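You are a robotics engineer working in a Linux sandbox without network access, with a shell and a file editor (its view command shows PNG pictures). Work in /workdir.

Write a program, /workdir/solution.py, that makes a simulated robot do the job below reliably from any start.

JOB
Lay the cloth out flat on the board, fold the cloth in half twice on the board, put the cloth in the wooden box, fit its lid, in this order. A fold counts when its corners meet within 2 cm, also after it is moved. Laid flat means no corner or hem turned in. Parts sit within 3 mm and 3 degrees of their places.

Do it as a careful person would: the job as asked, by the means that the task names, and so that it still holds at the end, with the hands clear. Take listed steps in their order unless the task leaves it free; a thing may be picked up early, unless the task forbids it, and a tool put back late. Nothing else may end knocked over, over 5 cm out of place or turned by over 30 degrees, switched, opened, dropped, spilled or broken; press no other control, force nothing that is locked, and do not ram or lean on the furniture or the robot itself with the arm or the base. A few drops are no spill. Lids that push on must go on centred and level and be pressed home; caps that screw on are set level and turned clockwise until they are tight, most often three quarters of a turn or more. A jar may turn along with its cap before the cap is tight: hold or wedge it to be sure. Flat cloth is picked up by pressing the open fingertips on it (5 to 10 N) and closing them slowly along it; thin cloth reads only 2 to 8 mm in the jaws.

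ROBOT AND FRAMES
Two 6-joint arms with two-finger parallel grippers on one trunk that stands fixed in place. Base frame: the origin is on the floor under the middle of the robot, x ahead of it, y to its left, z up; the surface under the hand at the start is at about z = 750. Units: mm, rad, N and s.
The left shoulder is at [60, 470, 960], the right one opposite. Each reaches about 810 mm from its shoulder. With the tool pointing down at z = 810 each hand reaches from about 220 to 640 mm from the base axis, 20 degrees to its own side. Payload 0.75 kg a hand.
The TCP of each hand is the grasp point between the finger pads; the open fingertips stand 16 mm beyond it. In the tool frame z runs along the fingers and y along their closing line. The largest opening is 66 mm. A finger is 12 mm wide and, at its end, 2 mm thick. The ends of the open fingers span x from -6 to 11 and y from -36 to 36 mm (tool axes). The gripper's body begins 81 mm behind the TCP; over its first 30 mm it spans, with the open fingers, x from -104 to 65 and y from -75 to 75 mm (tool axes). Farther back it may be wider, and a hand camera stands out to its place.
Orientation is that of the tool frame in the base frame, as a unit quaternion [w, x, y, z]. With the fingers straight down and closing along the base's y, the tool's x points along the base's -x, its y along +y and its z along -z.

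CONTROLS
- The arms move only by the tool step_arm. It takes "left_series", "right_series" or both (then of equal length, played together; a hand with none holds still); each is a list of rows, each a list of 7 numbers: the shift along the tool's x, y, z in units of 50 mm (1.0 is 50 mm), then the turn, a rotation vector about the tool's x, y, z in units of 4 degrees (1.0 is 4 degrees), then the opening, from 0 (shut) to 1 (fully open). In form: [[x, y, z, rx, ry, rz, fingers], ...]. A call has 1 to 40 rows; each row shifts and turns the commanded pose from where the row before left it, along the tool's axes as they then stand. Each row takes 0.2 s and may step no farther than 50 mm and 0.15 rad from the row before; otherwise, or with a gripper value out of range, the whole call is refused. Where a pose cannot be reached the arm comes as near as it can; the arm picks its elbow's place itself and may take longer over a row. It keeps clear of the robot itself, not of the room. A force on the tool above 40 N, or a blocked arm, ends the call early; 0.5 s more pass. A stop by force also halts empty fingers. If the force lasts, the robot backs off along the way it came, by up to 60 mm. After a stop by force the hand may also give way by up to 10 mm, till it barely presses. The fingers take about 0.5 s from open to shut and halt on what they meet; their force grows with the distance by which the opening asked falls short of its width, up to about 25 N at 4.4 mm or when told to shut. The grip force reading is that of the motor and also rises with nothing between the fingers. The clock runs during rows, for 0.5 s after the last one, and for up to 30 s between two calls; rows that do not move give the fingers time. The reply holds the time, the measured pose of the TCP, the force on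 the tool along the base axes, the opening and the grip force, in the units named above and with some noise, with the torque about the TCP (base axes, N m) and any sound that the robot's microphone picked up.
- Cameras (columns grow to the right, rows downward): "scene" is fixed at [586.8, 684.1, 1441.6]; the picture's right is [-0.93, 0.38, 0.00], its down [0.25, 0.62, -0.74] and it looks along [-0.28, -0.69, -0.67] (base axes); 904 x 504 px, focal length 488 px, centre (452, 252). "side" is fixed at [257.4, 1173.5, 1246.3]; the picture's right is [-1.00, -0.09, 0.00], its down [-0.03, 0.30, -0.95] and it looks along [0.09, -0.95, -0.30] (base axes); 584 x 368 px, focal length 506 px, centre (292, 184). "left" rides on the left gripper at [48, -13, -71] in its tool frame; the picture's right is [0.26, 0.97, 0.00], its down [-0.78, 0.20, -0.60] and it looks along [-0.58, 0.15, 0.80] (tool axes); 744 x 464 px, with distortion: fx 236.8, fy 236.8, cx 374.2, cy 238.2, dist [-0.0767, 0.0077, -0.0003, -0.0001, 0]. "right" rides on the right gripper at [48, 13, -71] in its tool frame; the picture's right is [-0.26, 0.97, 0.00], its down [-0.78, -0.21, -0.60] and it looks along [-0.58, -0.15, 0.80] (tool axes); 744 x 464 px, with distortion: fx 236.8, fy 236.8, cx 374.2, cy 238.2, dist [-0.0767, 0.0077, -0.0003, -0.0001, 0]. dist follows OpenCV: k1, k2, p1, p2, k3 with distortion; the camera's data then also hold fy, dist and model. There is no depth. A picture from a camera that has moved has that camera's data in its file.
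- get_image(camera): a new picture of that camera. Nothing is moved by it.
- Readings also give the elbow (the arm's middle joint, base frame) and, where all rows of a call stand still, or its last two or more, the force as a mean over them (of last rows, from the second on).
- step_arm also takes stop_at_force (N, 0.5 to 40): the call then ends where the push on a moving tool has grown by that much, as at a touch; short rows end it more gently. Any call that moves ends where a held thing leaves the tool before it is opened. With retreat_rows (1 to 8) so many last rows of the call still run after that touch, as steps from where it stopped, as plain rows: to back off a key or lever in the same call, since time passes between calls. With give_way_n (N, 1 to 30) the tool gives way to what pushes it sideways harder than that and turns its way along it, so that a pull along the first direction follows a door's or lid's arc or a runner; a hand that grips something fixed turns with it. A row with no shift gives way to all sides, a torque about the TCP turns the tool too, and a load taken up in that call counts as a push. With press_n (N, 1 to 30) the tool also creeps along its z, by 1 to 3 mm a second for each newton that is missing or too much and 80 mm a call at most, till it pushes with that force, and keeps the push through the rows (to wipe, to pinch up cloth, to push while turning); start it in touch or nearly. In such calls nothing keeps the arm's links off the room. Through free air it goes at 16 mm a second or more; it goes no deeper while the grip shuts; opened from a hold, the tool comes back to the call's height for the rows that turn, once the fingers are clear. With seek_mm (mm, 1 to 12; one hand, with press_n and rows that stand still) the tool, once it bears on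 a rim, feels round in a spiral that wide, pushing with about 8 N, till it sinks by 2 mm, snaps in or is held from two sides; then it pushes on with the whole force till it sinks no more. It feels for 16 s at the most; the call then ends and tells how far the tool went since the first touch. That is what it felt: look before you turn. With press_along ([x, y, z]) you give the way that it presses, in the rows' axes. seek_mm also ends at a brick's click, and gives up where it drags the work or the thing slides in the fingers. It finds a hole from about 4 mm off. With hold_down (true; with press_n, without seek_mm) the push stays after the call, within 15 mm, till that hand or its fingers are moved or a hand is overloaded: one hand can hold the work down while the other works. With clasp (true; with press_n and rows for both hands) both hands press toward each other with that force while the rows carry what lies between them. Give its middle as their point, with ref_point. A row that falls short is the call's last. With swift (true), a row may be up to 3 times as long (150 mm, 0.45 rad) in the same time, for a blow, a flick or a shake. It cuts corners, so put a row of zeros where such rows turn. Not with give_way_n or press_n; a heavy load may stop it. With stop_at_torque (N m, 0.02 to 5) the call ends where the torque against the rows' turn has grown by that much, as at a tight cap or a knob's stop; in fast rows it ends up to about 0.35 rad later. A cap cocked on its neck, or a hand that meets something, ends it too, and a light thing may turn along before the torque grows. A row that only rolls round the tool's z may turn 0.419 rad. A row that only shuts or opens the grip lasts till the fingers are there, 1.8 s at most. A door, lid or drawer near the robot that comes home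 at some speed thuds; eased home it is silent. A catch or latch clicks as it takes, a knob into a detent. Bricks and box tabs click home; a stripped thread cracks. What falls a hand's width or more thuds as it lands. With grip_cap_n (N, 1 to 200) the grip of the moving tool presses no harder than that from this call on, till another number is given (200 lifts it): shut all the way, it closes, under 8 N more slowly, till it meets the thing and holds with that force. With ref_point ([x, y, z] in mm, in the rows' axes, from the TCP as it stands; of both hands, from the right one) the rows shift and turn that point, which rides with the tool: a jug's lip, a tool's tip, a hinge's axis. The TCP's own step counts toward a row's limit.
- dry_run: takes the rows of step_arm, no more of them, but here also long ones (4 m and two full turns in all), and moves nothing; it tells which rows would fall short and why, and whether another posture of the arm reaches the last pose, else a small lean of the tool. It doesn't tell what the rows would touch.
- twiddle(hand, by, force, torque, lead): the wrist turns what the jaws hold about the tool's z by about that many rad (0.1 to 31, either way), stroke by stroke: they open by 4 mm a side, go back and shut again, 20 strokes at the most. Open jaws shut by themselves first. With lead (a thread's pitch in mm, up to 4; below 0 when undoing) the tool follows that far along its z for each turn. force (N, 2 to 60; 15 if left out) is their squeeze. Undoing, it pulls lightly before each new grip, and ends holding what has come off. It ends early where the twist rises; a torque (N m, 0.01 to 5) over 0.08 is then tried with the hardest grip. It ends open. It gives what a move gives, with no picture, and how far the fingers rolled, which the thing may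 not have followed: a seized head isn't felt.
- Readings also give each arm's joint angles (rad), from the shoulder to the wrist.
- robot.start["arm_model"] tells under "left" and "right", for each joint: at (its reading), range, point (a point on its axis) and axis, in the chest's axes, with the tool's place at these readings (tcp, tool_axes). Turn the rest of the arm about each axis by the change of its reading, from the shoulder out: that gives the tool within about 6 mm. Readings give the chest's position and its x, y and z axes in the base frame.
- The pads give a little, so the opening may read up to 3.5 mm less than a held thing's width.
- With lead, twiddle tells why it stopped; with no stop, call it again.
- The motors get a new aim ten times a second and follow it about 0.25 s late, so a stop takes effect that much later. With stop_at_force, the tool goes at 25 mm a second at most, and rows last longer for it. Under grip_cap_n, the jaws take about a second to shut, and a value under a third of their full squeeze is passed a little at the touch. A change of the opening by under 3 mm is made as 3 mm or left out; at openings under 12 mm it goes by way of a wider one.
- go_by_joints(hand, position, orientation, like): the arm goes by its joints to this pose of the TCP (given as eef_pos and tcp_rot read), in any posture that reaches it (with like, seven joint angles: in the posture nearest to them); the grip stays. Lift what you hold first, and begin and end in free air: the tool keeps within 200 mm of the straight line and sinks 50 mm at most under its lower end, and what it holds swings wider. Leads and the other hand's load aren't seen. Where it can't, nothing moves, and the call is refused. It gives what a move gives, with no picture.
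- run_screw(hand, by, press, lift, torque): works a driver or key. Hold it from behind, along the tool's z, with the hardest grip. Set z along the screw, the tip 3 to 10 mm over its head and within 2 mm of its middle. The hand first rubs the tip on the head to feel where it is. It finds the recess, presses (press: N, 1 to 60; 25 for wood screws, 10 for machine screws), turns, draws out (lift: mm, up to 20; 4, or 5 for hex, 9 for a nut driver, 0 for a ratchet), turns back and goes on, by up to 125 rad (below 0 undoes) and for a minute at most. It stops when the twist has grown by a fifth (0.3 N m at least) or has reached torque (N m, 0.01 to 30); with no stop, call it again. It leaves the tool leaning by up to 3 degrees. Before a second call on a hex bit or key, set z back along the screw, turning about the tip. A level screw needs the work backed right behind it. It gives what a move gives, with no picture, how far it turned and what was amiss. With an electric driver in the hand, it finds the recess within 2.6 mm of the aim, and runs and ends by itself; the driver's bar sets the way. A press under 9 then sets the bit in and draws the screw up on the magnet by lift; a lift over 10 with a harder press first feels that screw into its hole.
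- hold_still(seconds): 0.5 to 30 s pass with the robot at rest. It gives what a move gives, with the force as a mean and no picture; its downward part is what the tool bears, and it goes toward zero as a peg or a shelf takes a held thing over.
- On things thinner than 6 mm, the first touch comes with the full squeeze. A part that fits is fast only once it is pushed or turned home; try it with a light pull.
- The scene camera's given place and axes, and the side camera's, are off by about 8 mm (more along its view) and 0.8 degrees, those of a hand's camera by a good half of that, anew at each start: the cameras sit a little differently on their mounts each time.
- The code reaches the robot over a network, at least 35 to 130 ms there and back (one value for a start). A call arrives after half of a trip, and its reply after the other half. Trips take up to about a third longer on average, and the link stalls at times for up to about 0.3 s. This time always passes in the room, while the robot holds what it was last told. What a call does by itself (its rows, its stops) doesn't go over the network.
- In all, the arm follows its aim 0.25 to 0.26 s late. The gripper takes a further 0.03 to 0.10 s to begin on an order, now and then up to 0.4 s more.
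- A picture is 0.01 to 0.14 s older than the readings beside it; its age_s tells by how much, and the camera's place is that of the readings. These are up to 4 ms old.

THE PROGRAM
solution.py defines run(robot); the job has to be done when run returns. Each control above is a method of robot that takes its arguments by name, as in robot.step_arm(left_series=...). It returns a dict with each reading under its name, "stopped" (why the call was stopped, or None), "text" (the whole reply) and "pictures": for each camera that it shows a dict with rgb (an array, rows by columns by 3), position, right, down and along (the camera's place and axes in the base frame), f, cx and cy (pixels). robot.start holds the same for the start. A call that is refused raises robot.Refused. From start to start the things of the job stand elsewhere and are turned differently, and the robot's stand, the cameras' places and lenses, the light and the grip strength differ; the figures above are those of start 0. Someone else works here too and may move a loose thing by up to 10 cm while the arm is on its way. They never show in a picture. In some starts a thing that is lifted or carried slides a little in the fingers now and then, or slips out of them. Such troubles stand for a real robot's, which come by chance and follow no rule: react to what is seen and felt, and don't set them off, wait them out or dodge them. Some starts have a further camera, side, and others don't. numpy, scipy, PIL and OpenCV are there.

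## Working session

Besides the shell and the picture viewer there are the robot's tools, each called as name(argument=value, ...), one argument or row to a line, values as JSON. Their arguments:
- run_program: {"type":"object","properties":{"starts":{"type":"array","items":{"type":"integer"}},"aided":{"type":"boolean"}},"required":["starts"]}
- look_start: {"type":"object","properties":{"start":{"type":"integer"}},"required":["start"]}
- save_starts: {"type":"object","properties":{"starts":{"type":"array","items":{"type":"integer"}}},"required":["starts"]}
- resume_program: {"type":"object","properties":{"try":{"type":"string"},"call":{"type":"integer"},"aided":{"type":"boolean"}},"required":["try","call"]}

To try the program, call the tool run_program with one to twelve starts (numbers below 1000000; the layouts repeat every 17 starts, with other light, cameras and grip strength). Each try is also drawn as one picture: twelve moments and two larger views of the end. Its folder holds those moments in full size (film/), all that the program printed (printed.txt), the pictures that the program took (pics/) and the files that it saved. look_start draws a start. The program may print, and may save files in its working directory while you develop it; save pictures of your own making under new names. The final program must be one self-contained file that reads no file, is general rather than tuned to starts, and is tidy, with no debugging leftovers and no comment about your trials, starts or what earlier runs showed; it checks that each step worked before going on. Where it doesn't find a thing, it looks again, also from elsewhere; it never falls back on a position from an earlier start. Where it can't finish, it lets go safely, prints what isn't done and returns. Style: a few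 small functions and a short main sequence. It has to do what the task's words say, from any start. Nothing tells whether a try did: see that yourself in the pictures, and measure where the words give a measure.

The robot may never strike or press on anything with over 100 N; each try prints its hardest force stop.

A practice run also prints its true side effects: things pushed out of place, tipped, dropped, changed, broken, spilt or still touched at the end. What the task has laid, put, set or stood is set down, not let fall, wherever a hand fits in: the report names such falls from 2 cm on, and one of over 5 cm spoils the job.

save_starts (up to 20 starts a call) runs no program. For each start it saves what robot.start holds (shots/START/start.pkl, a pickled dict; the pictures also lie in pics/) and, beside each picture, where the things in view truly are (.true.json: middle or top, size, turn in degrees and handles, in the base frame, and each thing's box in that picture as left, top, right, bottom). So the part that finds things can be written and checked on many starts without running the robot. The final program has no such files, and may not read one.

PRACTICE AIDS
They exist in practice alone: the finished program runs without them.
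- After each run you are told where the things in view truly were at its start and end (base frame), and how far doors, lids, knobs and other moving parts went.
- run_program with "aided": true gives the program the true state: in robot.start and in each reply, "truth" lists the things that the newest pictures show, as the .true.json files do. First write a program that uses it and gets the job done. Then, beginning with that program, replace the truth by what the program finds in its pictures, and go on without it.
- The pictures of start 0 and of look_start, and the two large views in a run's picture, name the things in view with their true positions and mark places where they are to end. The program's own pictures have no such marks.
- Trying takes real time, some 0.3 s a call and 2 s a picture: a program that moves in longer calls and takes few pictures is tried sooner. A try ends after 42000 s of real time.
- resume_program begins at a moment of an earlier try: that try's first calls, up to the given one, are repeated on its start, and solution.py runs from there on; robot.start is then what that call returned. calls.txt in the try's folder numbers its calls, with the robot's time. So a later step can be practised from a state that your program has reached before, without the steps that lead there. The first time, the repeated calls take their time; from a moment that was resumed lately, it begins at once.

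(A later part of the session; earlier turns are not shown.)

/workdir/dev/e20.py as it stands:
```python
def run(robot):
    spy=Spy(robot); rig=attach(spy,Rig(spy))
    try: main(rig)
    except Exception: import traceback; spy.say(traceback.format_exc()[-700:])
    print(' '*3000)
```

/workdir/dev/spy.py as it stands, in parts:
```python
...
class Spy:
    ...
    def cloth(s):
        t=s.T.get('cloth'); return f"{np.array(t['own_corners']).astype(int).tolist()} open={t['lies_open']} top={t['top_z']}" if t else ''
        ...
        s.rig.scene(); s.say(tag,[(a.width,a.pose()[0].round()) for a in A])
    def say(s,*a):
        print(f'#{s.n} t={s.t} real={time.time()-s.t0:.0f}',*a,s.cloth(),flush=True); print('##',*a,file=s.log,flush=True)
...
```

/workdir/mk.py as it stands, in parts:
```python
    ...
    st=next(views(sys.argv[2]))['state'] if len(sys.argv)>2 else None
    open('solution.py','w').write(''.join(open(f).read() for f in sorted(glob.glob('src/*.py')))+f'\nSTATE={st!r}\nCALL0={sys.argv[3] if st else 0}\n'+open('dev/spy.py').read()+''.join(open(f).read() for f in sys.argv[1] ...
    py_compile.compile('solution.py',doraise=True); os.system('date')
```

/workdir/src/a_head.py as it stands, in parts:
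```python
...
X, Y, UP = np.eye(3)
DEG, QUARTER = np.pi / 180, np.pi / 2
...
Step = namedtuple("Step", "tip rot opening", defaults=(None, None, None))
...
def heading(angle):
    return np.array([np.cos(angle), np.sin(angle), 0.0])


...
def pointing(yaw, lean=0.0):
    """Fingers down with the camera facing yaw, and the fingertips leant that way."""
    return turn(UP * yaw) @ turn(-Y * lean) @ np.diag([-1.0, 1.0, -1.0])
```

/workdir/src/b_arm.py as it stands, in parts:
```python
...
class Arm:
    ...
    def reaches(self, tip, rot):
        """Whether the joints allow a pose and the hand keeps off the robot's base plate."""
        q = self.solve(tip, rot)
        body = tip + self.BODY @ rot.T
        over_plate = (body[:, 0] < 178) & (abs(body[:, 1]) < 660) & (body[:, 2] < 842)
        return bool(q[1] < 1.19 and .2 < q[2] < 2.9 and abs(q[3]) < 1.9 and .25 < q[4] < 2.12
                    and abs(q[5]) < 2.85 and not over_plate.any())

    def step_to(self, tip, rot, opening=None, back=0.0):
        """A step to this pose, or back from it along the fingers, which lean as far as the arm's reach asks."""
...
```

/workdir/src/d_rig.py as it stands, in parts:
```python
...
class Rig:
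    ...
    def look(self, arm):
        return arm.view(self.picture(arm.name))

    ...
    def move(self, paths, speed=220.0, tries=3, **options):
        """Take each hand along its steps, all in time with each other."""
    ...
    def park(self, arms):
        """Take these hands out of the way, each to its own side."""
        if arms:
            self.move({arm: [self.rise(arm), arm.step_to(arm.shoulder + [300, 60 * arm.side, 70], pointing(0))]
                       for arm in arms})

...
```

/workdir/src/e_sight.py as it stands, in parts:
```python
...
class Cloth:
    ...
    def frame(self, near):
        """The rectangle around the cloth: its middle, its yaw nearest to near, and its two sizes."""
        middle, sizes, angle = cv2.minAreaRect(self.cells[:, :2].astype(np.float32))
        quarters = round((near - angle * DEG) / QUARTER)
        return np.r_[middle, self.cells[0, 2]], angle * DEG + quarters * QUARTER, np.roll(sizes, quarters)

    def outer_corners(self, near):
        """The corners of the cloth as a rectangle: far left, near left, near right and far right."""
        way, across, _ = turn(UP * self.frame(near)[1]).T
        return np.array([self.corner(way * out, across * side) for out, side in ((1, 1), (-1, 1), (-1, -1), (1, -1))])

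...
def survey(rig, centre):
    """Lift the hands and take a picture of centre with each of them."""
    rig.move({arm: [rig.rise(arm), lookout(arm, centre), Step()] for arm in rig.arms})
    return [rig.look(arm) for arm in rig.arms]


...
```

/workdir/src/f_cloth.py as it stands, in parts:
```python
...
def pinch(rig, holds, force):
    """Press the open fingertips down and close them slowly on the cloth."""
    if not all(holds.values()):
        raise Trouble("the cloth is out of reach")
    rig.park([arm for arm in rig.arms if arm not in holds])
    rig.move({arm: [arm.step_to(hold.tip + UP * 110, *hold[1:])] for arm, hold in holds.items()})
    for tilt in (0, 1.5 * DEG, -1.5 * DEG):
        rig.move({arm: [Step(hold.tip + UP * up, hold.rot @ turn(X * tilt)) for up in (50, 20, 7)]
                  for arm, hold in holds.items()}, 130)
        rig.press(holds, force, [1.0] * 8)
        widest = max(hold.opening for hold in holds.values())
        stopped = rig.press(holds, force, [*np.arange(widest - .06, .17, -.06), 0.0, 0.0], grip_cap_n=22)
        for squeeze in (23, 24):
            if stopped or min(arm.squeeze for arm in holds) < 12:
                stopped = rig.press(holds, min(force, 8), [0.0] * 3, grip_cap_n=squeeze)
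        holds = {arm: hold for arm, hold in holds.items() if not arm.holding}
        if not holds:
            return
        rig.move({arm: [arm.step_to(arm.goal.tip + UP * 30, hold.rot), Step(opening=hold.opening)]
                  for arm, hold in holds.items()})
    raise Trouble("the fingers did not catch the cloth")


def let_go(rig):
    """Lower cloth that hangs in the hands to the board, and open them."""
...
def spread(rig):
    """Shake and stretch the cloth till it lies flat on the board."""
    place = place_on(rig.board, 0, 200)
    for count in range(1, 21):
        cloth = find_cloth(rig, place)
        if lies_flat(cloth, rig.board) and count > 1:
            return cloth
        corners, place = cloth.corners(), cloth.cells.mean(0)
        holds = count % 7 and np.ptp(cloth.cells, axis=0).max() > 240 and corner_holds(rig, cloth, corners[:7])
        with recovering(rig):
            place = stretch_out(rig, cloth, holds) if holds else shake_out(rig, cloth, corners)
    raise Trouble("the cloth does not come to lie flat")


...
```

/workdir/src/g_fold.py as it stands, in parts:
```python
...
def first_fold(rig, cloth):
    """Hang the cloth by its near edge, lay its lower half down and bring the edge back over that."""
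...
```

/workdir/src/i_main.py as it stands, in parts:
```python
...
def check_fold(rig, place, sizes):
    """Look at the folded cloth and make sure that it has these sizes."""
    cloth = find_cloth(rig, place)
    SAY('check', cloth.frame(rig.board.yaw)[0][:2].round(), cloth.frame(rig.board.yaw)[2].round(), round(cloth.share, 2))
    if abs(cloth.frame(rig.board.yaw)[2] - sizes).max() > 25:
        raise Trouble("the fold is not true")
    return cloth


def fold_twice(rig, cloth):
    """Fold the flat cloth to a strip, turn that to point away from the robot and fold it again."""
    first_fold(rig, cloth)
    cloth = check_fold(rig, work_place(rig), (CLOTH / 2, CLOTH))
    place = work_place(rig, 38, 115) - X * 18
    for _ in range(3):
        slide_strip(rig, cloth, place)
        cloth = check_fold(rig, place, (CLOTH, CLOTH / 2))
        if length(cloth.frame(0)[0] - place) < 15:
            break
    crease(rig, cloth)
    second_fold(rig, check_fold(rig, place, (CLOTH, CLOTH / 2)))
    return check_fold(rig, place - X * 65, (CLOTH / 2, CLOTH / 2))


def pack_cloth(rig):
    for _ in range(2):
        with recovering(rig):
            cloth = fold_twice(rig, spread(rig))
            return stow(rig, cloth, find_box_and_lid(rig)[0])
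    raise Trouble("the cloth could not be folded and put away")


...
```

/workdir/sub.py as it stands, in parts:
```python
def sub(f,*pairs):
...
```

```bash
cd /workdir && ./pr 016 0 1 2 3 5 6 7 8 9 11 13 16 | cut -c1-150 | head -150
```

```text
== 0
#21 t=27.9 0 share 0.21 sides [ 38. 85. 180. 119.] [(0.54,0,46),(0.52,0,20),(0.35,1,2),(0.3,2,120),(0.25,2,51),(0.24,2,86)] o0.23
#34 t=61.6 1 share 0.28 sides [216. 93. 208. 115.] [(0.69,0,5),(0.67,2,1),(0.56,3,8),(0.56,0,39),(0.45,1,71),(0.34,2,104)] o0.29
#34 t=61.6 holds [(0,29),(2,34)] o0.29
#44 t=85.2 span 245 237 [2.4,2.4] o0.2
#48 t=93.5 laid o0.3
#54 t=99.1 2 share 0.28 sides [242. 205. 234. 136.] [(0.62,0,88),(0.49,2,6),(0.42,3,77),(0.4,1,23),(0.37,0,4),(0.24,3,35)] o0.32
#54 t=99.1 holds [(0,88),(3,60)] o0.32
#63 t=118.7 TROUBLE a hand lost its hold [0.0,2.4] o0.32
#71 t=131.8 3 share 0.3 sides [249. 216. 151. 91.] [(0.59,0,117),(0.42,3,15),(0.4,2,2),(0.3,1,26),(0.3,3,76),(0.21,0,3)] o0.33
#71 t=131.8 holds [(0,111),(2,33)] o0.33
#81 t=153.4 span 208 198 [2.7,2.7] o0.17
#85 t=161.9 laid o0.33
#91 t=168.2 4 share 0.29 sides [269. 105. 225. 185.] [(0.94,0,34),(0.81,0,50),(0.67,3,3),(0.26,2,107),(0.26,3,56),(0.25,2,61)] o0.34
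#91 t=168.2 holds [(0,31),(3,34)] o0.34
#101 t=190.7 span 215 208 [2.4,1.5] o0.19
#105 t=199.0 laid o0.51
#111 t=204.5 5 share 0.53 sides [274. 81. 196. 298.] [(0.81,3,5),(0.66,0,64),(0.51,2,2),(0.48,1,70),(0.44,0,5),(0.22,3,117)] o0.55
#111 t=204.5 holds [(0,48),(3,39)] o0.55
#121 t=226.6 span 218 208 [3.6,2.4] o0.19
#128 t=237.5 laid o0.52
== 1
#24 t=29.3 0 share 0.24 sides [ 42. 89. 208. 145.] [(0.49,0,50),(0.46,2,41),(0.34,3,9),(0.29,3,66),(0.26,2,85),(0.26,1,6)] o0.26
#37 t=71.3 1 share 0.53 sides [177. 188. 234. 232.] [(0.77,2,3),(0.53,0,54),(0.44,1,114),(0.34,2,94),(0.32,0,2),(0.28,1,140)] o0.53
#37 t=71.3 holds [(1,83),(2,35)] o0.53
#46 t=91.1 TROUBLE a hand lost its hold [0.3,2.7] o0.5
#54 t=101.9 2 share 0.53 sides [180. 192. 245. 243.] [(0.57,0,1),(0.51,0,73),(0.33,1,113),(0.3,2,10),(0.26,1,148),(0.25,2,92)] o0.54
#54 t=101.9 holds [(0,84),(2,44)] o0.54
#64 t=123.9 span 294 286 [1.9,2.9] o0.15
#68 t=131.6 laid o0.4
#74 t=137.7 3 share 0.41 sides [201. 246. 265. 273.] [(0.92,1,2),(0.49,0,47),(0.28,0,47),(0.26,2,89),(0.22,2,45),(0.2,2,18)] o0.41
#74 t=137.7 holds [(0,33),(3,27)] o0.41
#81 t=152.8 span 190 186 [3.0,2.4] o0.12
#85 t=161.1 laid o0.72
#91 t=167.3 4 share 0.78 sides [239. 260. 304. 279.] [(0.87,3,3),(0.75,2,2),(0.72,1,3),(0.41,3,113),(0.4,0,44),(0.33,3,86)] o0.78
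#91 t=167.3 holds [(3,31),(2,32)] o0.78
#101 t=189.4 span 241 235 [2.6,2.6] o0.15
#105 t=197.8 laid o0.88
#111 t=203.9 5 share 0.94 sides [308. 311. 302. 285.] [(0.9,0,1),(0.85,3,0),(0.82,1,3),(0.57,2,4),(0.19,3,57),(0.18,2,76)] o0.92
#111 t=203.9 holds [(0,33),(3,34)] o0.92
#120 t=224.9 TROUBLE a hand lost its hold [0.0,2.7] o0.89
== 2
#21 t=25.9 0 share 0.18 sides [ 38. 83. 201. 137.] [(0.53,1,7),(0.35,0,41),(0.34,2,31),(0.23,0,20),(0.17,1,98),(0.17,1,62)] o0.22
#37 t=72.6 1 share 0.34 sides [215. 43. 148. 115.] [(0.75,3,1),(0.66,2,37),(0.32,0,92),(0.28,1,74),(0.22,1,83),(0.21,0,51)] o0.35
#37 t=72.6 holds [(0,25),(3,36)] o0.35
#47 t=95.0 span 196 185 [3.0,2.3] o0.2
#51 t=103.6 laid o0.39
#57 t=109.6 2 share 0.43 sides [294. 101. 149. 289.] [(0.61,0,4),(0.49,2,20),(0.44,0,64),(0.43,3,1),(0.26,0,45),(0.26,0,103)] o0.44
#57 t=109.6 holds [(2,15),(3,35)] o0.44
#64 t=124.2 span 241 233 [2.3,2.7] o0.1
#68 t=132.8 laid o0.91
#74 t=138.6 3 share 0.97 sides [317. 308. 303. 309.] [(0.92,0,1),(0.76,1,2),(0.62,3,4),(0.45,2,7),(0.19,3,128),(0.15,2,108)] o0.96
#74 t=138.6 holds [(1,33),(0,35)] o0.96
#85 t=160.4 span 261 254 [9.5,2.7] o0.15
#89 t=168.9 laid o0.9
#95 t=174.9 4 share 0.99 sides [313. 307. 304. 315.] [(0.86,1,5),(0.86,0,1),(0.76,2,2),(0.68,3,2)] o0.99
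#95 t=174.9 holds [(1,29),(0,33)] o0.99
#102 t=188.5 span 262 253 [2.3,1.9] o0.13
#106 t=197.1 laid o0.89
#112 t=202.9 5 share 0.93 sides [308. 300. 277. 316.] [(0.97,0,2),(0.74,2,3),(0.66,3,1),(0.41,1,2)] o0.93
#112 t=202.9 holds [(3,35),(0,33)] o0.93
#122 t=227.0 span 255 246 [2.7,2.7] o0.12
#126 t=235.6 laid o0.95
== 3
#21 t=26.0 0 share 0.19 sides [ 33. 75. 214. 156.] [(0.53,0,30),(0.44,0,50),(0.38,3,71),(0.34,2,51),(0.24,2,125),(0.15,3,29)] o0.25
#37 t=66.2 1 share 0.29 sides [213. 205. 149. 80.] [(0.5,2,1),(0.46,3,47),(0.41,0,44),(0.33,2,42),(0.27,1,8),(0.24,3,103)] o0.3
#37 t=66.2 holds [(0,28),(2,33)] o0.3
#47 t=88.5 span 260 251 [4.2,2.5] o0.23
#51 t=96.8 laid o0.36
#57 t=102.5 2 share 0.38 sides [238. 188. 288. 278.] [(0.65,3,2),(0.36,2,3),(0.35,0,13),(0.33,1,87),(0.19,2,132),(0.18,1,5)] o0.39
#57 t=102.5 holds [(3,33),(2,31)] o0.39
#60 t=110.7 TROUBLE the fingers did not catch the cloth [0.0,2.5] o0.39
#72 t=121.3 3 share 0.39 sides [230. 180. 297. 280.] [(0.86,3,3),(0.49,2,4),(0.33,0,33),(0.33,0,56),(0.32,1,79),(0.24,1,8)] o0.4
#72 t=121.3 holds [(3,32),(2,32)] o0.4
#78 t=137.9 TROUBLE the fingers did not catch the cloth [0.0,3.4] o0.4
#84 t=143.6 4 share 0.38 sides [221. 171. 299. 277.] [(0.82,3,1),(0.54,2,10),(0.34,1,78),(0.3,0,23),(0.26,1,7),(0.2,0,54)] o0.4
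#84 t=143.6 holds [(3,34),(2,29)] o0.4
#87 t=156.4 TROUBLE the fingers did not catch the cloth [0.0,6.8] o0.4
#93 t=162.0 5 share 0.38 sides [217. 164. 298. 278.] [(0.76,3,2),(0.62,2,6),(0.42,0,27),(0.33,1,80),(0.28,1,7),(0.21,2,106)] o0.4
#93 t=162.0 holds [(3,33),(2,28)] o0.4
#99 t=178.1 TROUBLE the fingers did not catch the cloth [0.0,4.0] o0.4
== 5
#21 t=28.3 0 share 0.23 sides [ 44. 77. 200. 146.] [(0.51,0,46),(0.45,1,4),(0.31,3,70),(0.28,2,41),(0.23,1,101),(0.22,3,3)] o0.24
#34 t=65.4 1 share 0.27 sides [105. 119. 161. 173.] [(0.58,0,26),(0.46,2,2),(0.42,2,74),(0.41,0,98),(0.17,2,73),(0.15,3,77)] o0.29
#34 t=65.4 holds [(0,13),(2,61)] o0.29
#47 t=90.8 span 216 208 [3.4,2.6] o0.21
#51 t=99.4 laid o0.33
#57 t=105.2 2 share 0.33 sides [219. 179. 291. 166.] [(0.86,1,6),(0.72,2,2),(0.39,0,22),(0.32,2,80),(0.27,3,103),(0.26,3,54)] o0.36
#57 t=105.2 holds [(1,29),(2,35)] o0.36
#67 t=126.7 span 243 238 [2.1,2.9] o0.16
#71 t=134.9 laid o0.87
#77 t=141.0 3 share 0.93 sides [309. 273. 297. 306.] [(0.92,0,4),(0.8,3,2),(0.58,2,3),(0.5,1,3),(0.17,1,59),(0.16,1,71)] o0.91
#77 t=141.0 holds [(0,30),(3,34)] o0.91
#87 t=167.2 span 259 248 [1.9,2.2] o0.16
#91 t=175.8 laid o0.92
#97 t=181.7 4 share 0.98 sides [306. 307. 313. 302.] [(0.88,0,5),(0.83,1,1),(0.78,3,1),(0.67,2,5),(0.16,3,53),(0.15,3,54)] o0.96
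#97 t=181.7 holds [(1,36),(0,30)] o0.96
#107 t=207.0 span 260 250 [2.1,1.3] o0.11
#114 t=218.3 laid o0.93
#120 t=224.1 5 share 0.98 sides [300. 300. 303. 312.] [(0.78,2,2),(0.78,3,1),(0.68,0,9),(0.48,1,4),(0.21,1,49),(0.21,1,62)] o0.97
#120 t=224.1 holds [(2,32),(3,33)] o0.97
#127 t=238.7 span 265 259 [2.2,1.3] o0.11
#131 t=247.0 laid o0.87
== 6
#21 t=27.3 0 share 0.19 sides [ 40. 83. 194. 134.] [(0.65,0,25),(0.33,0,39),(0.24,2,50),(0.22,2,86),(0.18,2,92),(0.17,1,32)] o0.23
#37 t=68.5 1 share 0.31 sides [170. 212. 174. 247.] [(0.31,2,91),(0.29,1,95),(0.28,2,5),(0.22,1,78),(0.22,1,70),(0.2,0,63)] o0.34
#37 t=68.5 holds [(0,48),(2,80)] o0.34
#47 t=91.7 span 269 261 [2.2,2.7] o0.16
#51 t=99.8 laid o0.5
#57 t=105.7 2 share 0.55 sides [181. 290. 273. 222.] [(0.63,0,3),(0.58,1,5),(0.42,2,61),(0.37,2,0),(0.32,0,88),(0.21,2,104)] o0.55
#57 t=105.7 holds [(0,31),(1,29)] o0.55
#66 t=125.3 TROUBLE a hand lost its hold [2.3,0.4] o0.58
#74 t=137.6 3 share 0.44 sides [133. 93. 308. 233.] [(0.81,1,2),(0.7,2,3),(0.49,3,69),(0.44,0,89),(0.34,2,62),(0.27,3,42)] o0.46
#74 t=137.6 holds [(1,32),(2,31)] o0.46
#83 t=157.0 TROUBLE a hand lost its hold [0.0,2.0] o0.39
#91 t=169.9 4 share 0.3 sides [140. 89. 114. 141.] [(0.69,1,2),(0.57,2,86),(0.55,3,57),(0.54,3,70),(0.41,0,78),(0.3,2,101)] o0.33
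#107 t=207.9 5 share 0.53 sides [209. 183. 150. 286.] [(0.75,3,4),(0.35,3,97),(0.3,1,79),(0.21,0,123),(0.21,2,62),(0.19,1,118)] o0.55
#107 t=207.9 holds [(1,102),(3,30)] o0.55
#113 t=224.4 TROUBLE the fingers did not catch the cloth [2.3,0.0] o0.5
== 7
#21 t=28.3 0 share 0.2 sides [ 58. 71. 196. 138.] [(0.42,2,42),(0.35,2,99),(0.32,0,67),(0.26,0,13),(0.25,1,85),(0.19,1,10)] o0.25
#34 t=61.0 1 share 0.24 sides [189. 162. 113. 77.] [(0.65,0,3),(0.56,2,100),(0.5,0,79),(0.38,2,27),(0.29,0,69),(0.29,1,9)] o0.25
#34 t=61.0 holds [(2,69),(0,32)] o0.25
#44 t=83.6 span 254 244 [3.8,3.1] o0.19
#48 t=92.0 laid o0.41
#54 t=97.9 2 share 0.46 sides [287. 291. 170. 103.] [(0.75,1,3),(0.44,2,105),(0.28,0,4),(0.26,2,57),(0.26,0,80),(0.25,2,13)] o0.46
#54 t=97.9 holds [(1,31),(0,32)] o0.46
#61 t=116.7 span 240 233 [2.4,2.4] o0.17
#65 t=125.0 laid o0.81
#71 t=131.0 3 share 0.88 sides [213. 287. 307. 295.] [(0.82,1,0),(0.79,2,4),(0.75,3,39),(0.34,3,120),(0.32,0,14),(0.18,1,86)] o0.87
#71 t=131.0 holds [(1,34),(2,31)] o0.87
#81 t=156.2 span 260 247 [1.4,2.4] o0.13
#85 t=164.7 laid o0.95
#91 t=170.5 4 share 1.01 sides [313. 307. 285. 311.] [(0.8,3,4),(0.72,2,4),(0.71,0,2),(0.34,1,32),(0.22,1,51),(0.18,1,134)] o0.98
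#91 t=170.5 holds [(2,30),(3,30)] o0.98
#100 t=190.0 TROUBLE the fingers did not catch the cloth [0.0,3.8] o0.95
#106 t=196.6 5 share 0.98 sides [305. 307. 303. 312.] [(0.82,3,2),(0.81,0,0),(0.7,2,4),(0.69,1,3),(0.21,1,47),(0.17,1,52)] o0.97
#106 t=196.6 holds [(0,35),(3,32)] o0.97
#113 t=214.9 span 259 249 [2.4,2.4] o0.12
#117 t=223.3 laid o0.91
== 8
#21 t=26.3 0 share 0.21 sides [ 55. 80. 200. 132.] [(0.47,2,31),(0.43,0,50),(0.42,2,89),(0.35,3,18),(0.33,0,22),(0.33,1,30)] o0.23
#25 t=39.4 TROUBLE the fingers did not catch the cloth [0.0,66.0] o0.24
#30 t=46.9 1 share 0.21 sides [ 55. 80. 205. 147.] [(0.4,0,46),(0.4,2,29),(0.38,0,25),(0.32,2,97),(0.24,1,90)] o0.24
#45 t=86.6 2 share 0.23 sides [153. 123. 219. 168.] [(0.69,2,66),(0.46,2,15),(0.36,1,4),(0.32,0,78),(0.26,0,43),(0.25,0,4)] o0.25
#45 t=86.6 holds [(0,32),(2,55)] o0.25
#55 t=108.7 span 224 219 [2.2,2.9] o0.2
#59 t=116.8 laid o0.35
#65 t=122.6 3 share 0.36 sides [200. 251. 282. 133.] [(0.78,1,2),(0.43,2,12),(0.29,0,46),(0.26,2,99),(0.24,0,35),(0.23,0,3)] o0.38
#65 t=122.6 holds [(1,32),(2,36)] o0.38
```

```bash
cd /workdir && cat tmp/p1.py; python tmp/p1.py 016 | tail -30
```

```text
import re,glob,sys,numpy as np
def calls(d):
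    C=[];t0=0
    for l in open(d+'/log.txt'):
        if l[0].isdigit():
            m=re.search(r't=([\d.]+)(.*)',l); t=float(m.group(1)) if m else t0
            C.append(dict(n=int(l.split()[0]),head=l.strip(),dt=t-t0,stop=m.group(2).strip() if m else '',h={},say=[])); t0=t
        elif re.match(r'\s+[lr] \[',l):
            v=[float(x) for x in re.findall(r'-?\d+\.?\d*',l)]; C[-1]['h'][l.split()[0]]=dict(p=v[:3],e=v[3:6],F=v[6:9],w=v[9],g=v[10])
        elif l.startswith('##'): C[-1]['say'].append(l[3:].strip())
    return C
if __name__=='__main__':
  sys.path.insert(0,'/workdir'); import mk
  for d in sorted(glob.glob(f'runs/{sys.argv[1]}_*')):
    C=calls(d); z=next(mk.views(d[5:]))['state']['board'][0][2]; print(d)
    for i,c in enumerate(C):
        if 'pinch/press' in c['head'] and 'pinch/press' not in C[i-1]['head']:
            res=next((s for x in C[i:i+12] for s in x['say']),'')[:22]
            print('  ',c['n'],f"{c['dt']:.1f}",*[f"{h}: z {C[i-1]['h'][h]['p'][2]-z:.0f}>{v['p'][2]-z:.0f} F {C[i-1]['h'][h]['F'][2]:.0f}>{v['F'][2]:.0f} w{v['w']} g{v['g']:.0f} |" for h,v in c['h'].items()],c['stop'][:16],res if 'TROU' in res else '')
   100 7.4 l: z 4>0 F 3>10 w2.9 g7 | r: z 5>4 F 4>11 w1.8 g33 |  
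   123 3.8 l: z 3>1 F 2>10 w2.2 g33 | r: z 4>3 F 2>9 w1.3 g33 |  
runs/016_start6
   25 7.5 l: z 10>-3 F 3>11 w4.1 g6 |  
   40 8.8 l: z 9>-4 F 3>10 w4.3 g8 | r: z 5>-6 F 3>9 w2.9 g4 |  
   60 7.4 l: z 6>2 F 1>10 w2.3 g33 | r: z 7>-6 F 3>10 w1.1 g3 |  TROUBLE a hand lost it
   77 7.4 l: z 5>0 F 1>10 w5.2 g6 | r: z 6>-3 F 2>9 w8.1 g30 |  TROUBLE a hand lost it
   95 7.3 l: z 5>0 F 3>10 w2.9 g6 |  
   110 7.8 l: z 9>-4 F 3>9 w2.3 g11 | r: z 6>-5 F 3>9 w0.0 g2 |  TROUBLE the fingers di
runs/016_start7
   25 3.0 l: z 9>-5 F 2>12 w1.4 g33 |  
   37 7.2 l: z 11>-2 F 2>10 w7.3 g22 | r: z 6>-1 F 3>10 w3.1 g7 |  
   57 7.0 l: z 2>1 F 3>9 w2.4 g33 | r: z 10>-0 F 4>9 w2.4 g33 |  
   74 8.0 l: z 5>-1 F 2>10 w2.4 g4 | r: z 6>-1 F 2>10 w2.8 g7 |  
   97 7.4 l: z 4>3 F 4>9 w0.0 g26 | r: z 6>-1 F 3>10 w3.8 g8 |  TROUBLE the fingers di
   109 7.2 l: z 6>1 F 2>10 w2.4 g32 | r: z 6>-1 F 3>10 w2.4 g12 |  
runs/016_start8
   25 2.8 l: z 10>-5 F 3>14 w0.0 g21 |  TROUBLE the fingers di
   34 3.2 l: z 10>1 F 3>12 w4.1 g27 |  
   48 7.5 l: z 8>-5 F 4>11 w2.4 g26 | r: z 10>10 F 8>11 w3.1 g4 |  
   68 7.2 l: z 6>1 F 2>9 w2.9 g7 | r: z 6>3 F 2>10 w9.8 g26 |  
   88 11.9 l: z 6>-0 F 3>9 w6.7 g4 | r: z 6>3 F 2>10 w2.4 g27 |  TROUBLE a hand lost it
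   105 7.4 l: z 6>2 F 2>10 w4.8 g7 | r: z 7>5 F 3>10 w3.6 g8 |  
runs/016_start9
   25 11.8 l: z 9>-3 F 4>9 w2.9 g7 |  
   40 7.4 l: z 9>-2 F 3>11 w2.6 g6 | r: z 6>2 F 2>10 w3.4 g5 |  
   60 7.0 l: z 7>3 F 3>10 w4.4 g4 | r: z 8>2 F 2>9 w3.2 g8 |  TROUBLE a hand lost it
   78 3.0 l: z 6>3 F 3>9 w0.0 g21 |  TROUBLE the fingers di
   87 7.2 l: z 7>4 F 3>10 w0.0 g21 |  TROUBLE the fingers di
   95 7.4 l: z 5>3 F 3>9 w3.1 g27 | r: z 8>4 F 3>11 w3.4 g11 |  
```

```bash
cd /workdir && python - <<'E'
from sub import sub
sub('src/b_arm.py','.2 < q[2] < 2.9','.55 < q[2] < 2.9')
sub('src/f_cloth.py',"""        holds = {arm: hold for arm, hold in holds.items() if not arm.holding}
""","""        holds = {arm: Step(*hold[:2], min(hold.opening + .12, 1)) for arm, hold in holds.items() if not arm.holding}
""","for count in range(1, 21):","for count in range(1, 14):")
sub('src/e_sight.py','''take a picture of centre with each of them."""
''','''take a picture of centre with each of them."""
    if any(arm.holding for arm in rig.arms):
        let_go(rig)
''')
sub('src/i_main.py','''    if abs(cloth.frame(rig.board.yaw)[2] - sizes)''','''    rig.robot.inspect(cloth)
    if abs(cloth.frame(rig.board.yaw)[2] - sizes)''','''    first_fold(rig, cloth)
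''','''    rig.robot.inspect(cloth)
    first_fold(rig, cloth)
''','''def pack_cloth(rig):
    for _ in range(2):''','''def pack_cloth(rig):
    for _ in range(1):''')
sub('dev/spy.py','''    def say(s,*a):''','''    def inspect(s,cloth):
        rig=s.rig; mid,yaw,size=cloth.frame(rig.board.yaw); C=cloth.outer_corners(rig.board.yaw)
        def over(arm,p,face,H=230):
            rot=pointing(face,-4*DEG); return arm.step_to(p+UP*H-rot@arm.mount[0],rot,1.0)
        def shots(P):
            rig.park([a for a in rig.arms if a not in P]); rig.move({a:[p,Step()] for a,p in P.items()}); [rig.look(a) for a in P]
        with suppress(Trouble):
            if size.min()>250:
                for l,r in ((0,3),(1,2)): shots({rig.left:over(rig.left,C[l],yaw-QUARTER),rig.right:over(rig.right,C[r],yaw+QUARTER)})
            elif size[1]>250: shots({rig.left:over(rig.left,C[1],yaw-QUARTER),rig.right:over(rig.right,C[2],yaw+QUARTER)})
            elif size[0]>250:
                for k in (2,3): shots({rig.right:over(rig.right,C[k],yaw+QUARTER)})
            else:
                shots({rig.right:over(rig.right,C[2],yaw+QUARTER/2)}); shots({rig.right:over(rig.right,mid,yaw+QUARTER,280)})
                shots({rig.right:rig.right.step_to(C[2]-heading(yaw+1.1)*45+UP*25,pointing(yaw+1.1,35*DEG),1.0)})
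    def say(s,*a):''')
E
./mk.py dev/e20.py
```

```text
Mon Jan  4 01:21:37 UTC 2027
```

run_program(
  starts=[0,1,2,3,5,6,7,8,9,11,13,16],
  aided=true,
)

```text
start 0: the program ran to its end; ended at 567 s after 253 calls; force stops 0; side effects: paste cloth is still touched; picture: runs/045_start0/film.png
truly, at the start (base frame, mm): cloth middle [456.0, 279.0, 765.0], its own corners [[426.0, 346.0, 745.0], [372.0, 281.0, 751.0], [552.0, 269.0, 745.0], [464.0, 349.0, 746.0]], 23% lying open; board top [398.0, -69.0, 750.0], turned -91.0 degrees; cloth box top [301.0, -417.0, 750.0], turned -91.0 degrees; wooden lid middle [562.0, -417.0, 766.0], turned -73.0 degrees; wooden box middle [301.0, -417.0, 767.0], turned -91.0 degrees
truly, at the end (base frame, mm): cloth middle [405.0, -53.0, 754.0], its own corners [[275.0, -225.0, 755.0], [523.0, -193.0, 751.0], [515.0, 86.0, 762.0], [251.0, 88.0, 753.0]], 85% lying open; board top [398.0, -69.0, 750.0], turned -91.0 degrees; cloth box top [301.0, -417.0, 750.0], turned -91.0 degrees; wooden lid middle [562.0, -417.0, 766.0], turned -73.0 degrees; sage jar middle [760.0, -232.0, 791.0], turned -89.0 degrees; laurel jar middle [770.0, -107.0, 782.0], turned -91.0 degrees; juniper jar middle [780.0, 77.0, 791.0], turned -103.0 degrees; myrrh jar middle [768.0, 178.0, 782.0], turned -111.0 degrees; benzoin jar middle [786.0, -8.0, 799.0], turned -74.0 degrees; cassia jar middle [777.0, -320.0, 799.0], turned -110.0 degrees; clove jar middle [770.0, 273.0, 799.0], turned -96.0 degrees; wooden box middle [301.0, -417.0, 767.0], turned -91.0 degrees; orris jar middle [775.0, -419.0, 782.0], turned -103.0 degrees; sandal jar middle [790.0, 358.0, 791.0], turned -90.0 degrees; vetiver jar middle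 [773.0, -515.0, 791.0], turned -112.0 degrees

start 1: the program ran to its end; ended at 625 s after 283 calls; force stops 0; side effects: paste cloth is still touched; picture: runs/045_start1/film.png
truly, at the start (base frame, mm): cloth middle [465.0, 190.0, 755.0], its own corners [[426.0, 253.0, 739.0], [370.0, 185.0, 748.0], [577.0, 173.0, 739.0], [466.0, 266.0, 740.0]], 26% lying open; board top [434.0, -149.0, 744.0], turned -91.0 degrees; cloth box top [337.0, -497.0, 744.0], turned -91.0 degrees; wooden lid middle [604.0, -496.0, 760.0], turned 99.0 degrees; wooden box middle [337.0, -497.0, 760.0], turned -91.0 degrees
truly, at the end (base frame, mm): cloth middle [344.0, -127.0, 760.0], its own corners [[378.0, -99.0, 750.0], [309.0, -3.0, 745.0], [343.0, -210.0, 748.0], [256.0, -254.0, 747.0]], 29% lying open; board top [434.0, -149.0, 744.0], turned -91.0 degrees; cloth box top [337.0, -497.0, 744.0], turned -91.0 degrees; wooden lid middle [604.0, -496.0, 760.0], turned 99.0 degrees; wooden box middle [337.0, -497.0, 760.0], turned -91.0 degrees

start 2: the program ran to its end; ended at 600 s after 271 calls; force stops 0; side effects: paste cloth is still touched; picture: runs/045_start2/film.png
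truly, at the start (base frame, mm): cloth middle [427.0, 351.0, 755.0], its own corners [[405.0, 417.0, 734.0], [342.0, 364.0, 741.0], [535.0, 308.0, 734.0], [442.0, 409.0, 734.0]], 22% lying open; board top [421.0, -32.0, 739.0], turned -91.0 degrees; cloth box top [324.0, -381.0, 739.0], turned -91.0 degrees; wooden lid middle [600.0, -383.0, 755.0], turned -117.0 degrees; wooden box middle [324.0, -381.0, 755.0], turned -91.0 degrees
truly, at the end (base frame, mm): cloth middle [471.0, -45.0, 746.0], its own corners [[508.0, 119.0, 740.0], [523.0, -125.0, 740.0], [404.0, -106.0, 745.0], [301.0, 26.0, 746.0]], 54% lying open; board top [421.0, -32.0, 739.0], turned -91.0 degrees; cloth box top [324.0, -381.0, 739.0], turned -91.0 degrees; wooden lid middle [600.0, -383.0, 755.0], turned -117.0 degrees; sage jar middle [782.0, -195.0, 780.0], turned -89.0 degrees; laurel jar middle [793.0, -69.0, 771.0], turned -91.0 degrees; juniper jar middle [803.0, 114.0, 780.0], turned -103.0 degrees; myrrh jar middle [790.0, 216.0, 771.0], turned -111.0 degrees; benzoin jar middle [809.0, 29.0, 788.0], turned -74.0 degrees; cassia jar middle [800.0, -283.0, 788.0], turned -110.0 degrees; wooden box middle [324.0, -381.0, 755.0], turned -91.0 degrees; clove jar middle [792.0, 311.0, 788.0], turned -96.0 degrees; orris jar middle [798.0, -381.0, 771.0], turned -103.0 degrees; sandal jar middle [812.0, 396.0, 780.0], turned -90.0 degrees; vetiver jar middle [797.0, -477.0, 780.0], turned -112.0 degrees

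start 3: the program ran to its end; ended at 576 s after 247 calls; force stops 0; side effects: paste cloth is still touched; picture: runs/045_start3/film.png
truly, at the start (base frame, mm): cloth middle [487.0, 199.0, 766.0], its own corners [[453.0, 255.0, 745.0], [396.0, 208.0, 755.0], [607.0, 171.0, 745.0], [484.0, 267.0, 747.0]], 25% lying open; board top [454.0, -141.0, 750.0], turned -91.0 degrees; cloth box top [360.0, -490.0, 750.0], turned -91.0 degrees; wooden lid middle [607.0, -522.0, 766.0], turned 91.0 degrees; wooden box middle [360.0, -490.0, 767.0], turned -91.0 degrees
truly, at the end (base frame, mm): cloth middle [432.0, -95.0, 752.0], its own corners [[576.0, -252.0, 751.0], [604.0, 41.0, 751.0], [289.0, 70.0, 759.0], [268.0, -234.0, 751.0]], 98% lying open; board top [454.0, -141.0, 750.0], turned -91.0 degrees; cloth box top [360.0, -490.0, 750.0], turned -91.0 degrees; wooden lid middle [607.0, -522.0, 766.0], turned 91.0 degrees; sage jar middle [817.0, -301.0, 791.0], turned -88.0 degrees; laurel jar middle [826.0, -175.0, 782.0], turned -91.0 degrees; juniper jar middle [834.0, 9.0, 791.0], turned -102.0 degrees; myrrh jar middle [821.0, 110.0, 782.0], turned -110.0 degrees; benzoin jar middle [841.0, -77.0, 799.0], turned -73.0 degrees; cassia jar middle [835.0, -388.0, 799.0], turned -110.0 degrees; wooden box middle [360.0, -490.0, 767.0], turned -91.0 degrees; clove jar middle [822.0, 205.0, 799.0], turned -96.0 degrees; orris jar middle [834.0, -487.0, 782.0], turned -103.0 degrees; sandal jar middle [841.0, 290.0, 791.0], turned -90.0 degrees; vetiver jar middle [833.0, -583.0, 791.0], turned -112.0 degrees

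start 5: the program ran to its end; ended at 321 s after 157 calls; force stops 0; side effects: none; picture: runs/045_start5/film.png
truly, at the start (base frame, mm): cloth middle [425.0, 282.0, 755.0], its own corners [[371.0, 321.0, 740.0], [341.0, 250.0, 742.0], [534.0, 302.0, 740.0], [398.0, 356.0, 741.0]], 24% lying open; board top [431.0, -74.0, 745.0], turned -85.0 degrees; cloth box top [370.0, -430.0, 745.0], turned -85.0 degrees; wooden lid middle [656.0, -426.0, 761.0], turned 100.0 degrees; wooden box middle [370.0, -430.0, 761.0], turned -85.0 degrees
truly, at the end (base frame, mm): cloth middle [397.0, 1.0, 747.0], its own corners [[564.0, -37.0, 749.0], [566.0, -47.0, 746.0], [255.0, -95.0, 749.0], [254.0, -94.0, 751.0]], 50% lying open; board top [431.0, -74.0, 745.0], turned -85.0 degrees; cloth box top [370.0, -430.0, 745.0], turned -85.0 degrees; wooden lid middle [656.0, -426.0, 761.0], turned 100.0 degrees; benzoin jar middle [810.0, 27.0, 794.0], turned -68.0 degrees; laurel jar middle [805.0, -73.0, 777.0], turned -86.0 degrees; juniper jar middle [796.0, 111.0, 786.0], turned -97.0 degrees; sage jar middle [807.0, -199.0, 786.0], turned -83.0 degrees; myrrh jar middle [773.0, 211.0, 777.0], turned -105.0 degrees; clove jar middle [765.0, 305.0, 794.0], turned -90.0 degrees; cassia jar middle [834.0, -284.0, 794.0], turned -104.0 degrees

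start 6: the program ran to its end; ended at 591 s after 267 calls; force stops 0; side effects: paste cloth is still touched; picture: runs/045_start6/film.png
truly, at the start (base frame, mm): cloth middle [356.0, 301.0, 768.0], its own corners [[333.0, 369.0, 747.0], [271.0, 315.0, 758.0], [458.0, 265.0, 748.0], [373.0, 369.0, 750.0]], 23% lying open; board top [438.0, -94.0, 752.0], turned -84.0 degrees; cloth box top [384.0, -452.0, 752.0], turned -84.0 degrees; wooden lid middle [663.0, -409.0, 768.0], turned -90.0 degrees; wooden box middle [384.0, -452.0, 769.0], turned -84.0 degrees
truly, at the end (base frame, mm): cloth middle [394.0, -46.0, 767.0], its own corners [[317.0, -87.0, 753.0], [415.0, -105.0, 757.0], [388.0, -85.0, 759.0], [360.0, 66.0, 753.0]], 22% lying open; board top [438.0, -94.0, 752.0], turned -84.0 degrees; cloth box top [384.0, -452.0, 752.0], turned -84.0 degrees; wooden lid middle [663.0, -409.0, 768.0], turned -90.0 degrees; wooden box middle [384.0, -452.0, 769.0], turned -84.0 degrees; laurel jar middle [812.0, -86.0, 784.0], turned -84.0 degrees; benzoin jar middle [815.0, 14.0, 801.0], turned -67.0 degrees; juniper jar middle [799.0, 98.0, 793.0], turned -96.0 degrees; sage jar middle [817.0, -212.0, 793.0], turned -82.0 degrees

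start 7: the program ran to its end; ended at 577 s after 257 calls; force stops 0; side effects: paste cloth is still touched; picture: runs/045_start7/film.png
truly, at the start (base frame, mm): cloth middle [321.0, 296.0, 769.0], its own corners [[306.0, 359.0, 750.0], [242.0, 328.0, 757.0], [417.0, 240.0, 752.0], [363.0, 367.0, 752.0]], 25% lying open; board top [369.0, -66.0, 756.0], turned -90.0 degrees; cloth box top [282.0, -415.0, 755.0], turned -90.0 degrees; wooden lid middle [532.0, -469.0, 771.0], turned 93.0 degrees; wooden box middle [282.0, -415.0, 772.0], turned -90.0 degrees
truly, at the end (base frame, mm): cloth middle [481.0, -17.0, 765.0], its own corners [[563.0, 96.0, 759.0], [389.0, -19.0, 759.0], [515.0, -197.0, 756.0], [403.0, 0.0, 758.0]], 34% lying open; board top [369.0, -66.0, 756.0], turned -90.0 degrees; cloth box top [282.0, -415.0, 755.0], turned -90.0 degrees; wooden lid middle [532.0, -469.0, 771.0], turned 93.0 degrees; sage jar middle [733.0, -223.0, 796.0], turned -88.0 degrees; juniper jar middle [749.0, 86.0, 796.0], turned -102.0 degrees; laurel jar middle [741.0, -98.0, 787.0], turned -91.0 degrees; myrrh jar middle [735.0, 188.0, 787.0], turned -110.0 degrees; benzoin jar middle [756.0, 1.0, 804.0], turned -73.0 degrees; cassia jar middle [752.0, -311.0, 804.0], turned -109.0 degrees; clove jar middle [735.0, 282.0, 804.0], turned -95.0 degrees; orris jar middle [751.0, -409.0, 787.0], turned -102.0 degrees; wooden box middle [282.0, -415.0, 772.0], turned -90.0 degrees; sandal jar middle [754.0, 368.0, 796.0], turned -90.0 degrees; vetiver jar middle [751.0, -505.0, 796.0], turned -111.0 degrees

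start 8: the program ran to its end; ended at 576 s after 267 calls; force stops 0; side effects: paste cloth is still touched; picture: runs/045_start8/film.png
truly, at the start (base frame, mm): cloth middle [284.0, 316.0, 748.0], its own corners [[249.0, 375.0, 731.0], [190.0, 322.0, 741.0], [388.0, 297.0, 731.0], [300.0, 395.0, 731.0]], 23% lying open; board top [380.0, -14.0, 736.0], turned -86.0 degrees; cloth box top [314.0, -369.0, 736.0], turned -86.0 degrees; wooden lid middle [559.0, -381.0, 752.0], turned 7.0 degrees; wooden box middle [314.0, -369.0, 753.0], turned -86.0 degrees
truly, at the end (base frame, mm): cloth middle [375.0, -35.0, 743.0], its own corners [[447.0, -154.0, 740.0], [495.0, 77.0, 737.0], [261.0, 121.0, 751.0], [290.0, -126.0, 743.0]], 67% lying open; board top [380.0, -14.0, 736.0], turned -86.0 degrees; cloth box top [314.0, -369.0, 736.0], turned -86.0 degrees; wooden lid middle [559.0, -381.0, 752.0], turned 7.0 degrees; wooden box middle [314.0, -369.0, 753.0], turned -86.0 degrees

start 9: the program ran to its end; ended at 582 s after 240 calls; force stops 0; side effects: paste cloth is still touched; picture: runs/045_start9/film.png
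truly, at the start (base frame, mm): cloth middle [389.0, 301.0, 766.0], its own corners [[349.0, 350.0, 752.0], [296.0, 307.0, 751.0], [491.0, 280.0, 749.0], [386.0, 388.0, 749.0]], 29% lying open; board top [394.0, -67.0, 754.0], turned -89.0 degrees; cloth box top [312.0, -419.0, 754.0], turned -89.0 degrees; wooden lid middle [577.0, -407.0, 770.0], turned 165.0 degrees; wooden box middle [312.0, -419.0, 770.0], turned -89.0 degrees
truly, at the end (base frame, mm): cloth middle [402.0, -15.0, 760.0], its own corners [[507.0, 163.0, 762.0], [557.0, -130.0, 755.0], [270.0, -161.0, 757.0], [267.0, 90.0, 760.0]], 78% lying open; board top [394.0, -67.0, 754.0], turned -89.0 degrees; cloth box top [312.0, -419.0, 754.0], turned -89.0 degrees; wooden lid middle [577.0, -407.0, 770.0], turned 165.0 degrees; wooden box middle [312.0, -419.0, 770.0], turned -89.0 degrees

start 11: the program ran to its end; ended at 314 s after 140 calls; force stops 0; side effects: none; picture: runs/045_start11/film.png
truly, at the start (base frame, mm): cloth middle [427.0, 307.0, 763.0], its own corners [[422.0, 394.0, 749.0], [361.0, 345.0, 761.0], [510.0, 234.0, 749.0], [477.0, 372.0, 751.0]], 25% lying open; board top [431.0, -74.0, 754.0], turned -92.0 degrees; cloth box top [329.0, -421.0, 754.0], turned -92.0 degrees; wooden lid middle [579.0, -428.0, 770.0], turned -96.0 degrees; wooden box middle [329.0, -421.0, 770.0], turned -92.0 degrees; sage jar middle [790.0, -243.0, 795.0], turned -90.0 degrees; cassia jar middle [806.0, -330.0, 803.0], turned -111.0 degrees; orris jar middle [802.0, -429.0, 786.0], turned -104.0 degrees
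truly, at the end (base frame, mm): cloth middle [398.0, -69.0, 756.0], its own corners [[529.0, -244.0, 758.0], [234.0, -199.0, 755.0], [265.0, 105.0, 759.0], [570.0, 67.0, 755.0]], 97% lying open; board top [431.0, -74.0, 754.0], turned -92.0 degrees; cloth box top [329.0, -421.0, 754.0], turned -92.0 degrees; wooden lid middle [579.0, -428.0, 770.0], turned -96.0 degrees; wooden box middle [329.0, -421.0, 770.0], turned -92.0 degrees

start 13: the program ran to its end; ended at 621 s after 265 calls; force stops 0; side effects: paste cloth is still touched; picture: runs/045_start13/film.png
truly, at the start (base frame, mm): cloth middle [390.0, 260.0, 756.0], its own corners [[355.0, 322.0, 738.0], [307.0, 257.0, 745.0], [493.0, 251.0, 738.0], [411.0, 340.0, 740.0]], 24% lying open; board top [402.0, -98.0, 744.0], turned -87.0 degrees; cloth box top [328.0, -451.0, 743.0], turned -87.0 degrees; wooden lid middle [594.0, -451.0, 759.0], turned -84.0 degrees; wooden box middle [328.0, -451.0, 760.0], turned -87.0 degrees
truly, at the end (base frame, mm): cloth middle [421.0, -75.0, 746.0], its own corners [[561.0, 74.0, 745.0], [280.0, 45.0, 744.0], [288.0, -244.0, 744.0], [584.0, -208.0, 752.0]], 94% lying open; board top [402.0, -98.0, 744.0], turned -87.0 degrees; cloth box top [328.0, -451.0, 743.0], turned -87.0 degrees; wooden lid middle [594.0, -451.0, 759.0], turned -84.0 degrees; sage jar middle [773.0, -237.0, 784.0], turned -85.0 degrees; laurel jar middle [776.0, -111.0, 775.0], turned -88.0 degrees; juniper jar middle [773.0, 73.0, 784.0], turned -99.0 degrees; myrrh jar middle [754.0, 174.0, 775.0], turned -107.0 degrees; benzoin jar middle [785.0, -11.0, 792.0], turned -70.0 degrees; cassia jar middle [797.0, -323.0, 792.0], turned -107.0 degrees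; clove jar middle [750.0, 268.0, 792.0], turned -93.0 degrees; orris jar middle [801.0, -422.0, 775.0], turned -99.0 degrees; wooden box middle [328.0, -451.0, 760.0], turned -87.0 degrees; sandal jar middle [765.0, 355.0, 784.0], turned -87.0 degrees; vetiver jar middle [805.0, -518.0, 784.0], turned -109.0 degrees

start 16: the program ran to its end; ended at 666 s after 275 calls; force stops 0; side effects: paste cloth is still touched; picture: runs/045_start16/film.png
truly, at the start (base frame, mm): cloth middle [297.0, 347.0, 752.0], its own corners [[270.0, 459.0, 736.0], [210.0, 374.0, 743.0], [396.0, 288.0, 736.0], [329.0, 430.0, 736.0]], 28% lying open; board top [384.0, -1.0, 741.0], turned -84.0 degrees; cloth box top [331.0, -359.0, 741.0], turned -84.0 degrees; wooden lid middle [613.0, -424.0, 757.0], turned -168.0 degrees; wooden box middle [331.0, -359.0, 757.0], turned -84.0 degrees
truly, at the end (base frame, mm): cloth middle [394.0, 27.0, 748.0], its own corners [[556.0, -87.0, 746.0], [473.0, 135.0, 742.0], [235.0, 165.0, 746.0], [301.0, -136.0, 742.0]], 74% lying open; board top [384.0, -1.0, 741.0], turned -84.0 degrees; cloth box top [331.0, -359.0, 741.0], turned -84.0 degrees; wooden lid middle [613.0, -424.0, 757.0], turned -168.0 degrees; sage jar middle [763.0, -117.0, 782.0], turned -81.0 degrees; juniper jar middle [744.0, 192.0, 782.0], turned -96.0 degrees; laurel jar middle [757.0, 8.0, 773.0], turned -84.0 degrees; benzoin jar middle [761.0, 108.0, 790.0], turned -66.0 degrees; myrrh jar middle [719.0, 291.0, 773.0], turned -104.0 degrees; cassia jar middle [791.0, -202.0, 790.0], turned -103.0 degrees; wooden box middle [331.0, -359.0, 757.0], turned -84.0 degrees; clove jar middle [709.0, 385.0, 790.0], turned -89.0 degrees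; orris jar middle [802.0, -300.0, 773.0], turned -96.0 degrees; sandal jar middle [718.0, 472.0, 782.0], turned -83.0 degrees; vetiver jar middle [812.0, -396.0, 782.0], turned -105.0 degrees
```

```bash
cd /workdir; cat > pf <<'E'
#!/usr/bin/env python3
"""pf RUN: one line per start: course of the spreading"""
import sys,re,glob
for d in sorted(glob.glob(f'runs/{sys.argv[1]}_*'),key=lambda d:int(d.split('start')[1])):
    o=[]
    for l in open(d+'/printed.txt'):
        if 'flat?' in l: o.append('| '+re.search(r'open=(\S+)',l).group(1).lstrip('0'))
        elif ' span ' in l:
            m=re.search(r'span (\d+) (\d+) \[(.*?)\] \[(.*?)\] (\d)',l); o.append(''.join('A' if float(x)>.9 else 'i' for x in m.group(4).split(','))+'<>'[int(m.group(5))]+m.group(2))
        elif not l.startswith(('#',' ')) and l.strip(): o.append('!'+('miss' if 'catch' in l else 'lost' if 'lost' in l else l.strip()[:40]))
    print(d.split('start')[1],*o)
E
chmod +x pf; ./pf 045
```

```text
0 | .23 !miss | .23 | .19 | .39 ii<230 | .42 iA>236 | .71 iA<235 | .8 | .53 iA>271 | .46 ii>271 | .47 iA<240 | .85 iA>252 | .9 iA<255 | .86 ii>241 !the cloth does not come to lie flat !<run_path>.Trouble: the cloth could not 
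1 | .26 !miss | .26 | .35 ii>278 | .38 ii>275 | .51 ii<177 !the left hand does not reach [ 679.  -38 | .23 iA<194 !the left hand does not reach [ 671.  -30 | .25 | .38 ii>222 | .42 ii<205 !the left hand does not reach [ 666.  -24 | .31 ii>203 | .3 iA<200 !the left hand does not reach [ 668.  -26 | .27 | .3 ii<213 !the cloth does not come to lie flat !<run_path>.Trouble: the cloth could not 
2 | .22 | .43 ii<214 | .64 ii<229 | .91 AA>275 | .89 ii<248 | .87 AA>275 | .9 | .42 ii<252 | .54 Ai>263 | .52 ii>223 | .48 ii>212 | .44 Ai<203 | .62 ii>231 !the cloth does not come to lie flat !<run_path>.Trouble: the cloth could not 
3 | .25 | .34 ii>212 | .41 ii<239 | .8 iA>265 | .77 AA<253 | .8 iA>264 | .87 | .34 ii<215 !the left hand does not reach [ 679.   -9 | .2 ii>220 | .5 iA<234 | .93 !the right hand does not reach [566. -42. | .93 !the right hand does not reach [559. -33. | .94 iA>255 !the cloth does not come to lie flat !<run_path>.Trouble: the cloth could not 
5 | .24 | .43 ii<241 | .36 AA>267 | .97 !the edge of the cloth is out of reach !<run_path>.Trouble: the cloth could not 
6 | .23 | .27 ii>184 !going on from the pose as read: it found | .57 AA<235 | .86 iA>243 | .9 !miss | .94 AA<267 | .8 | .38 ii>196 | .73 AA<268 | .95 iA<241 | .83 ii>213 | .89 AA<261 | .85 !lost !the cloth does not come to lie flat !<run_path>.Trouble: the cloth could not 
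7 | .25 | .36 iA<233 | .33 ii<224 | .31 ii<205 !going on from the pose as read: it found | .32 ii<210 !going on from the pose as read: it found | .52 Ai>203 | .61 | .4 ii<232 | .3 ii>269 | .4 ii<250 | .25 ii>228 | .29 ii>252 | .32 ii>254 !the cloth does not come to lie flat !<run_path>.Trouble: the cloth could not 
8 | .23 | .36 ii>256 | .43 Ai<227 | .74 ii<181 | .83 ii<233 | .78 Ai<247 | .82 | .58 ii>221 | .65 ii>221 | .64 ii>232 | .65 Ai>230 | .69 ii<199 !going on from the pose as read: it found !going on from the pose as read: it found | .73 Ai<239 !the cloth does not come to lie flat !<run_path>.Trouble: the cloth could not 
9 | .29 | .26 | .28 ii>192 !going on from the pose as read: it found | .28 ii>192 !going on from the pose as read: it found | .33 | .36 ii<215 | .34 | .44 ii>260 | .62 !lost | .22 | .48 AA<271 | .97 !miss | .93 iA<230 !the cloth does not come to lie flat !<run_path>.Trouble: the cloth could not 
11 | .25 | .19 | .31 ii>213 | .59 Ai<255 | .75 Ai>264 | .91 Ai<264 | .97 !the edge of the cloth is out of reach !<run_path>.Trouble: the cloth could not 
13 | .24 | .35 ii>203 | .68 iA<247 | .71 iA<218 | .86 ii<237 | .84 ii>232 | .92 | .36 iA<194 | .33 ii<219 | .32 ii<228 | .4 Ai>219 | .48 ii<215 | .67 AA>269 !the cloth does not come to lie flat !<run_path>.Trouble: the cloth could not 
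16 | .28 | .29 !miss | .29 | .39 iA<260 | .35 ii>270 | .44 Ai<217 | .75 | .62 iA<278 | .54 Ai>217 | .84 iA<260 | .79 iA>217 | .52 ii<236 | .43 iA>216 !the cloth does not come to lie flat !<run_path>.Trouble: the cloth could not 
```

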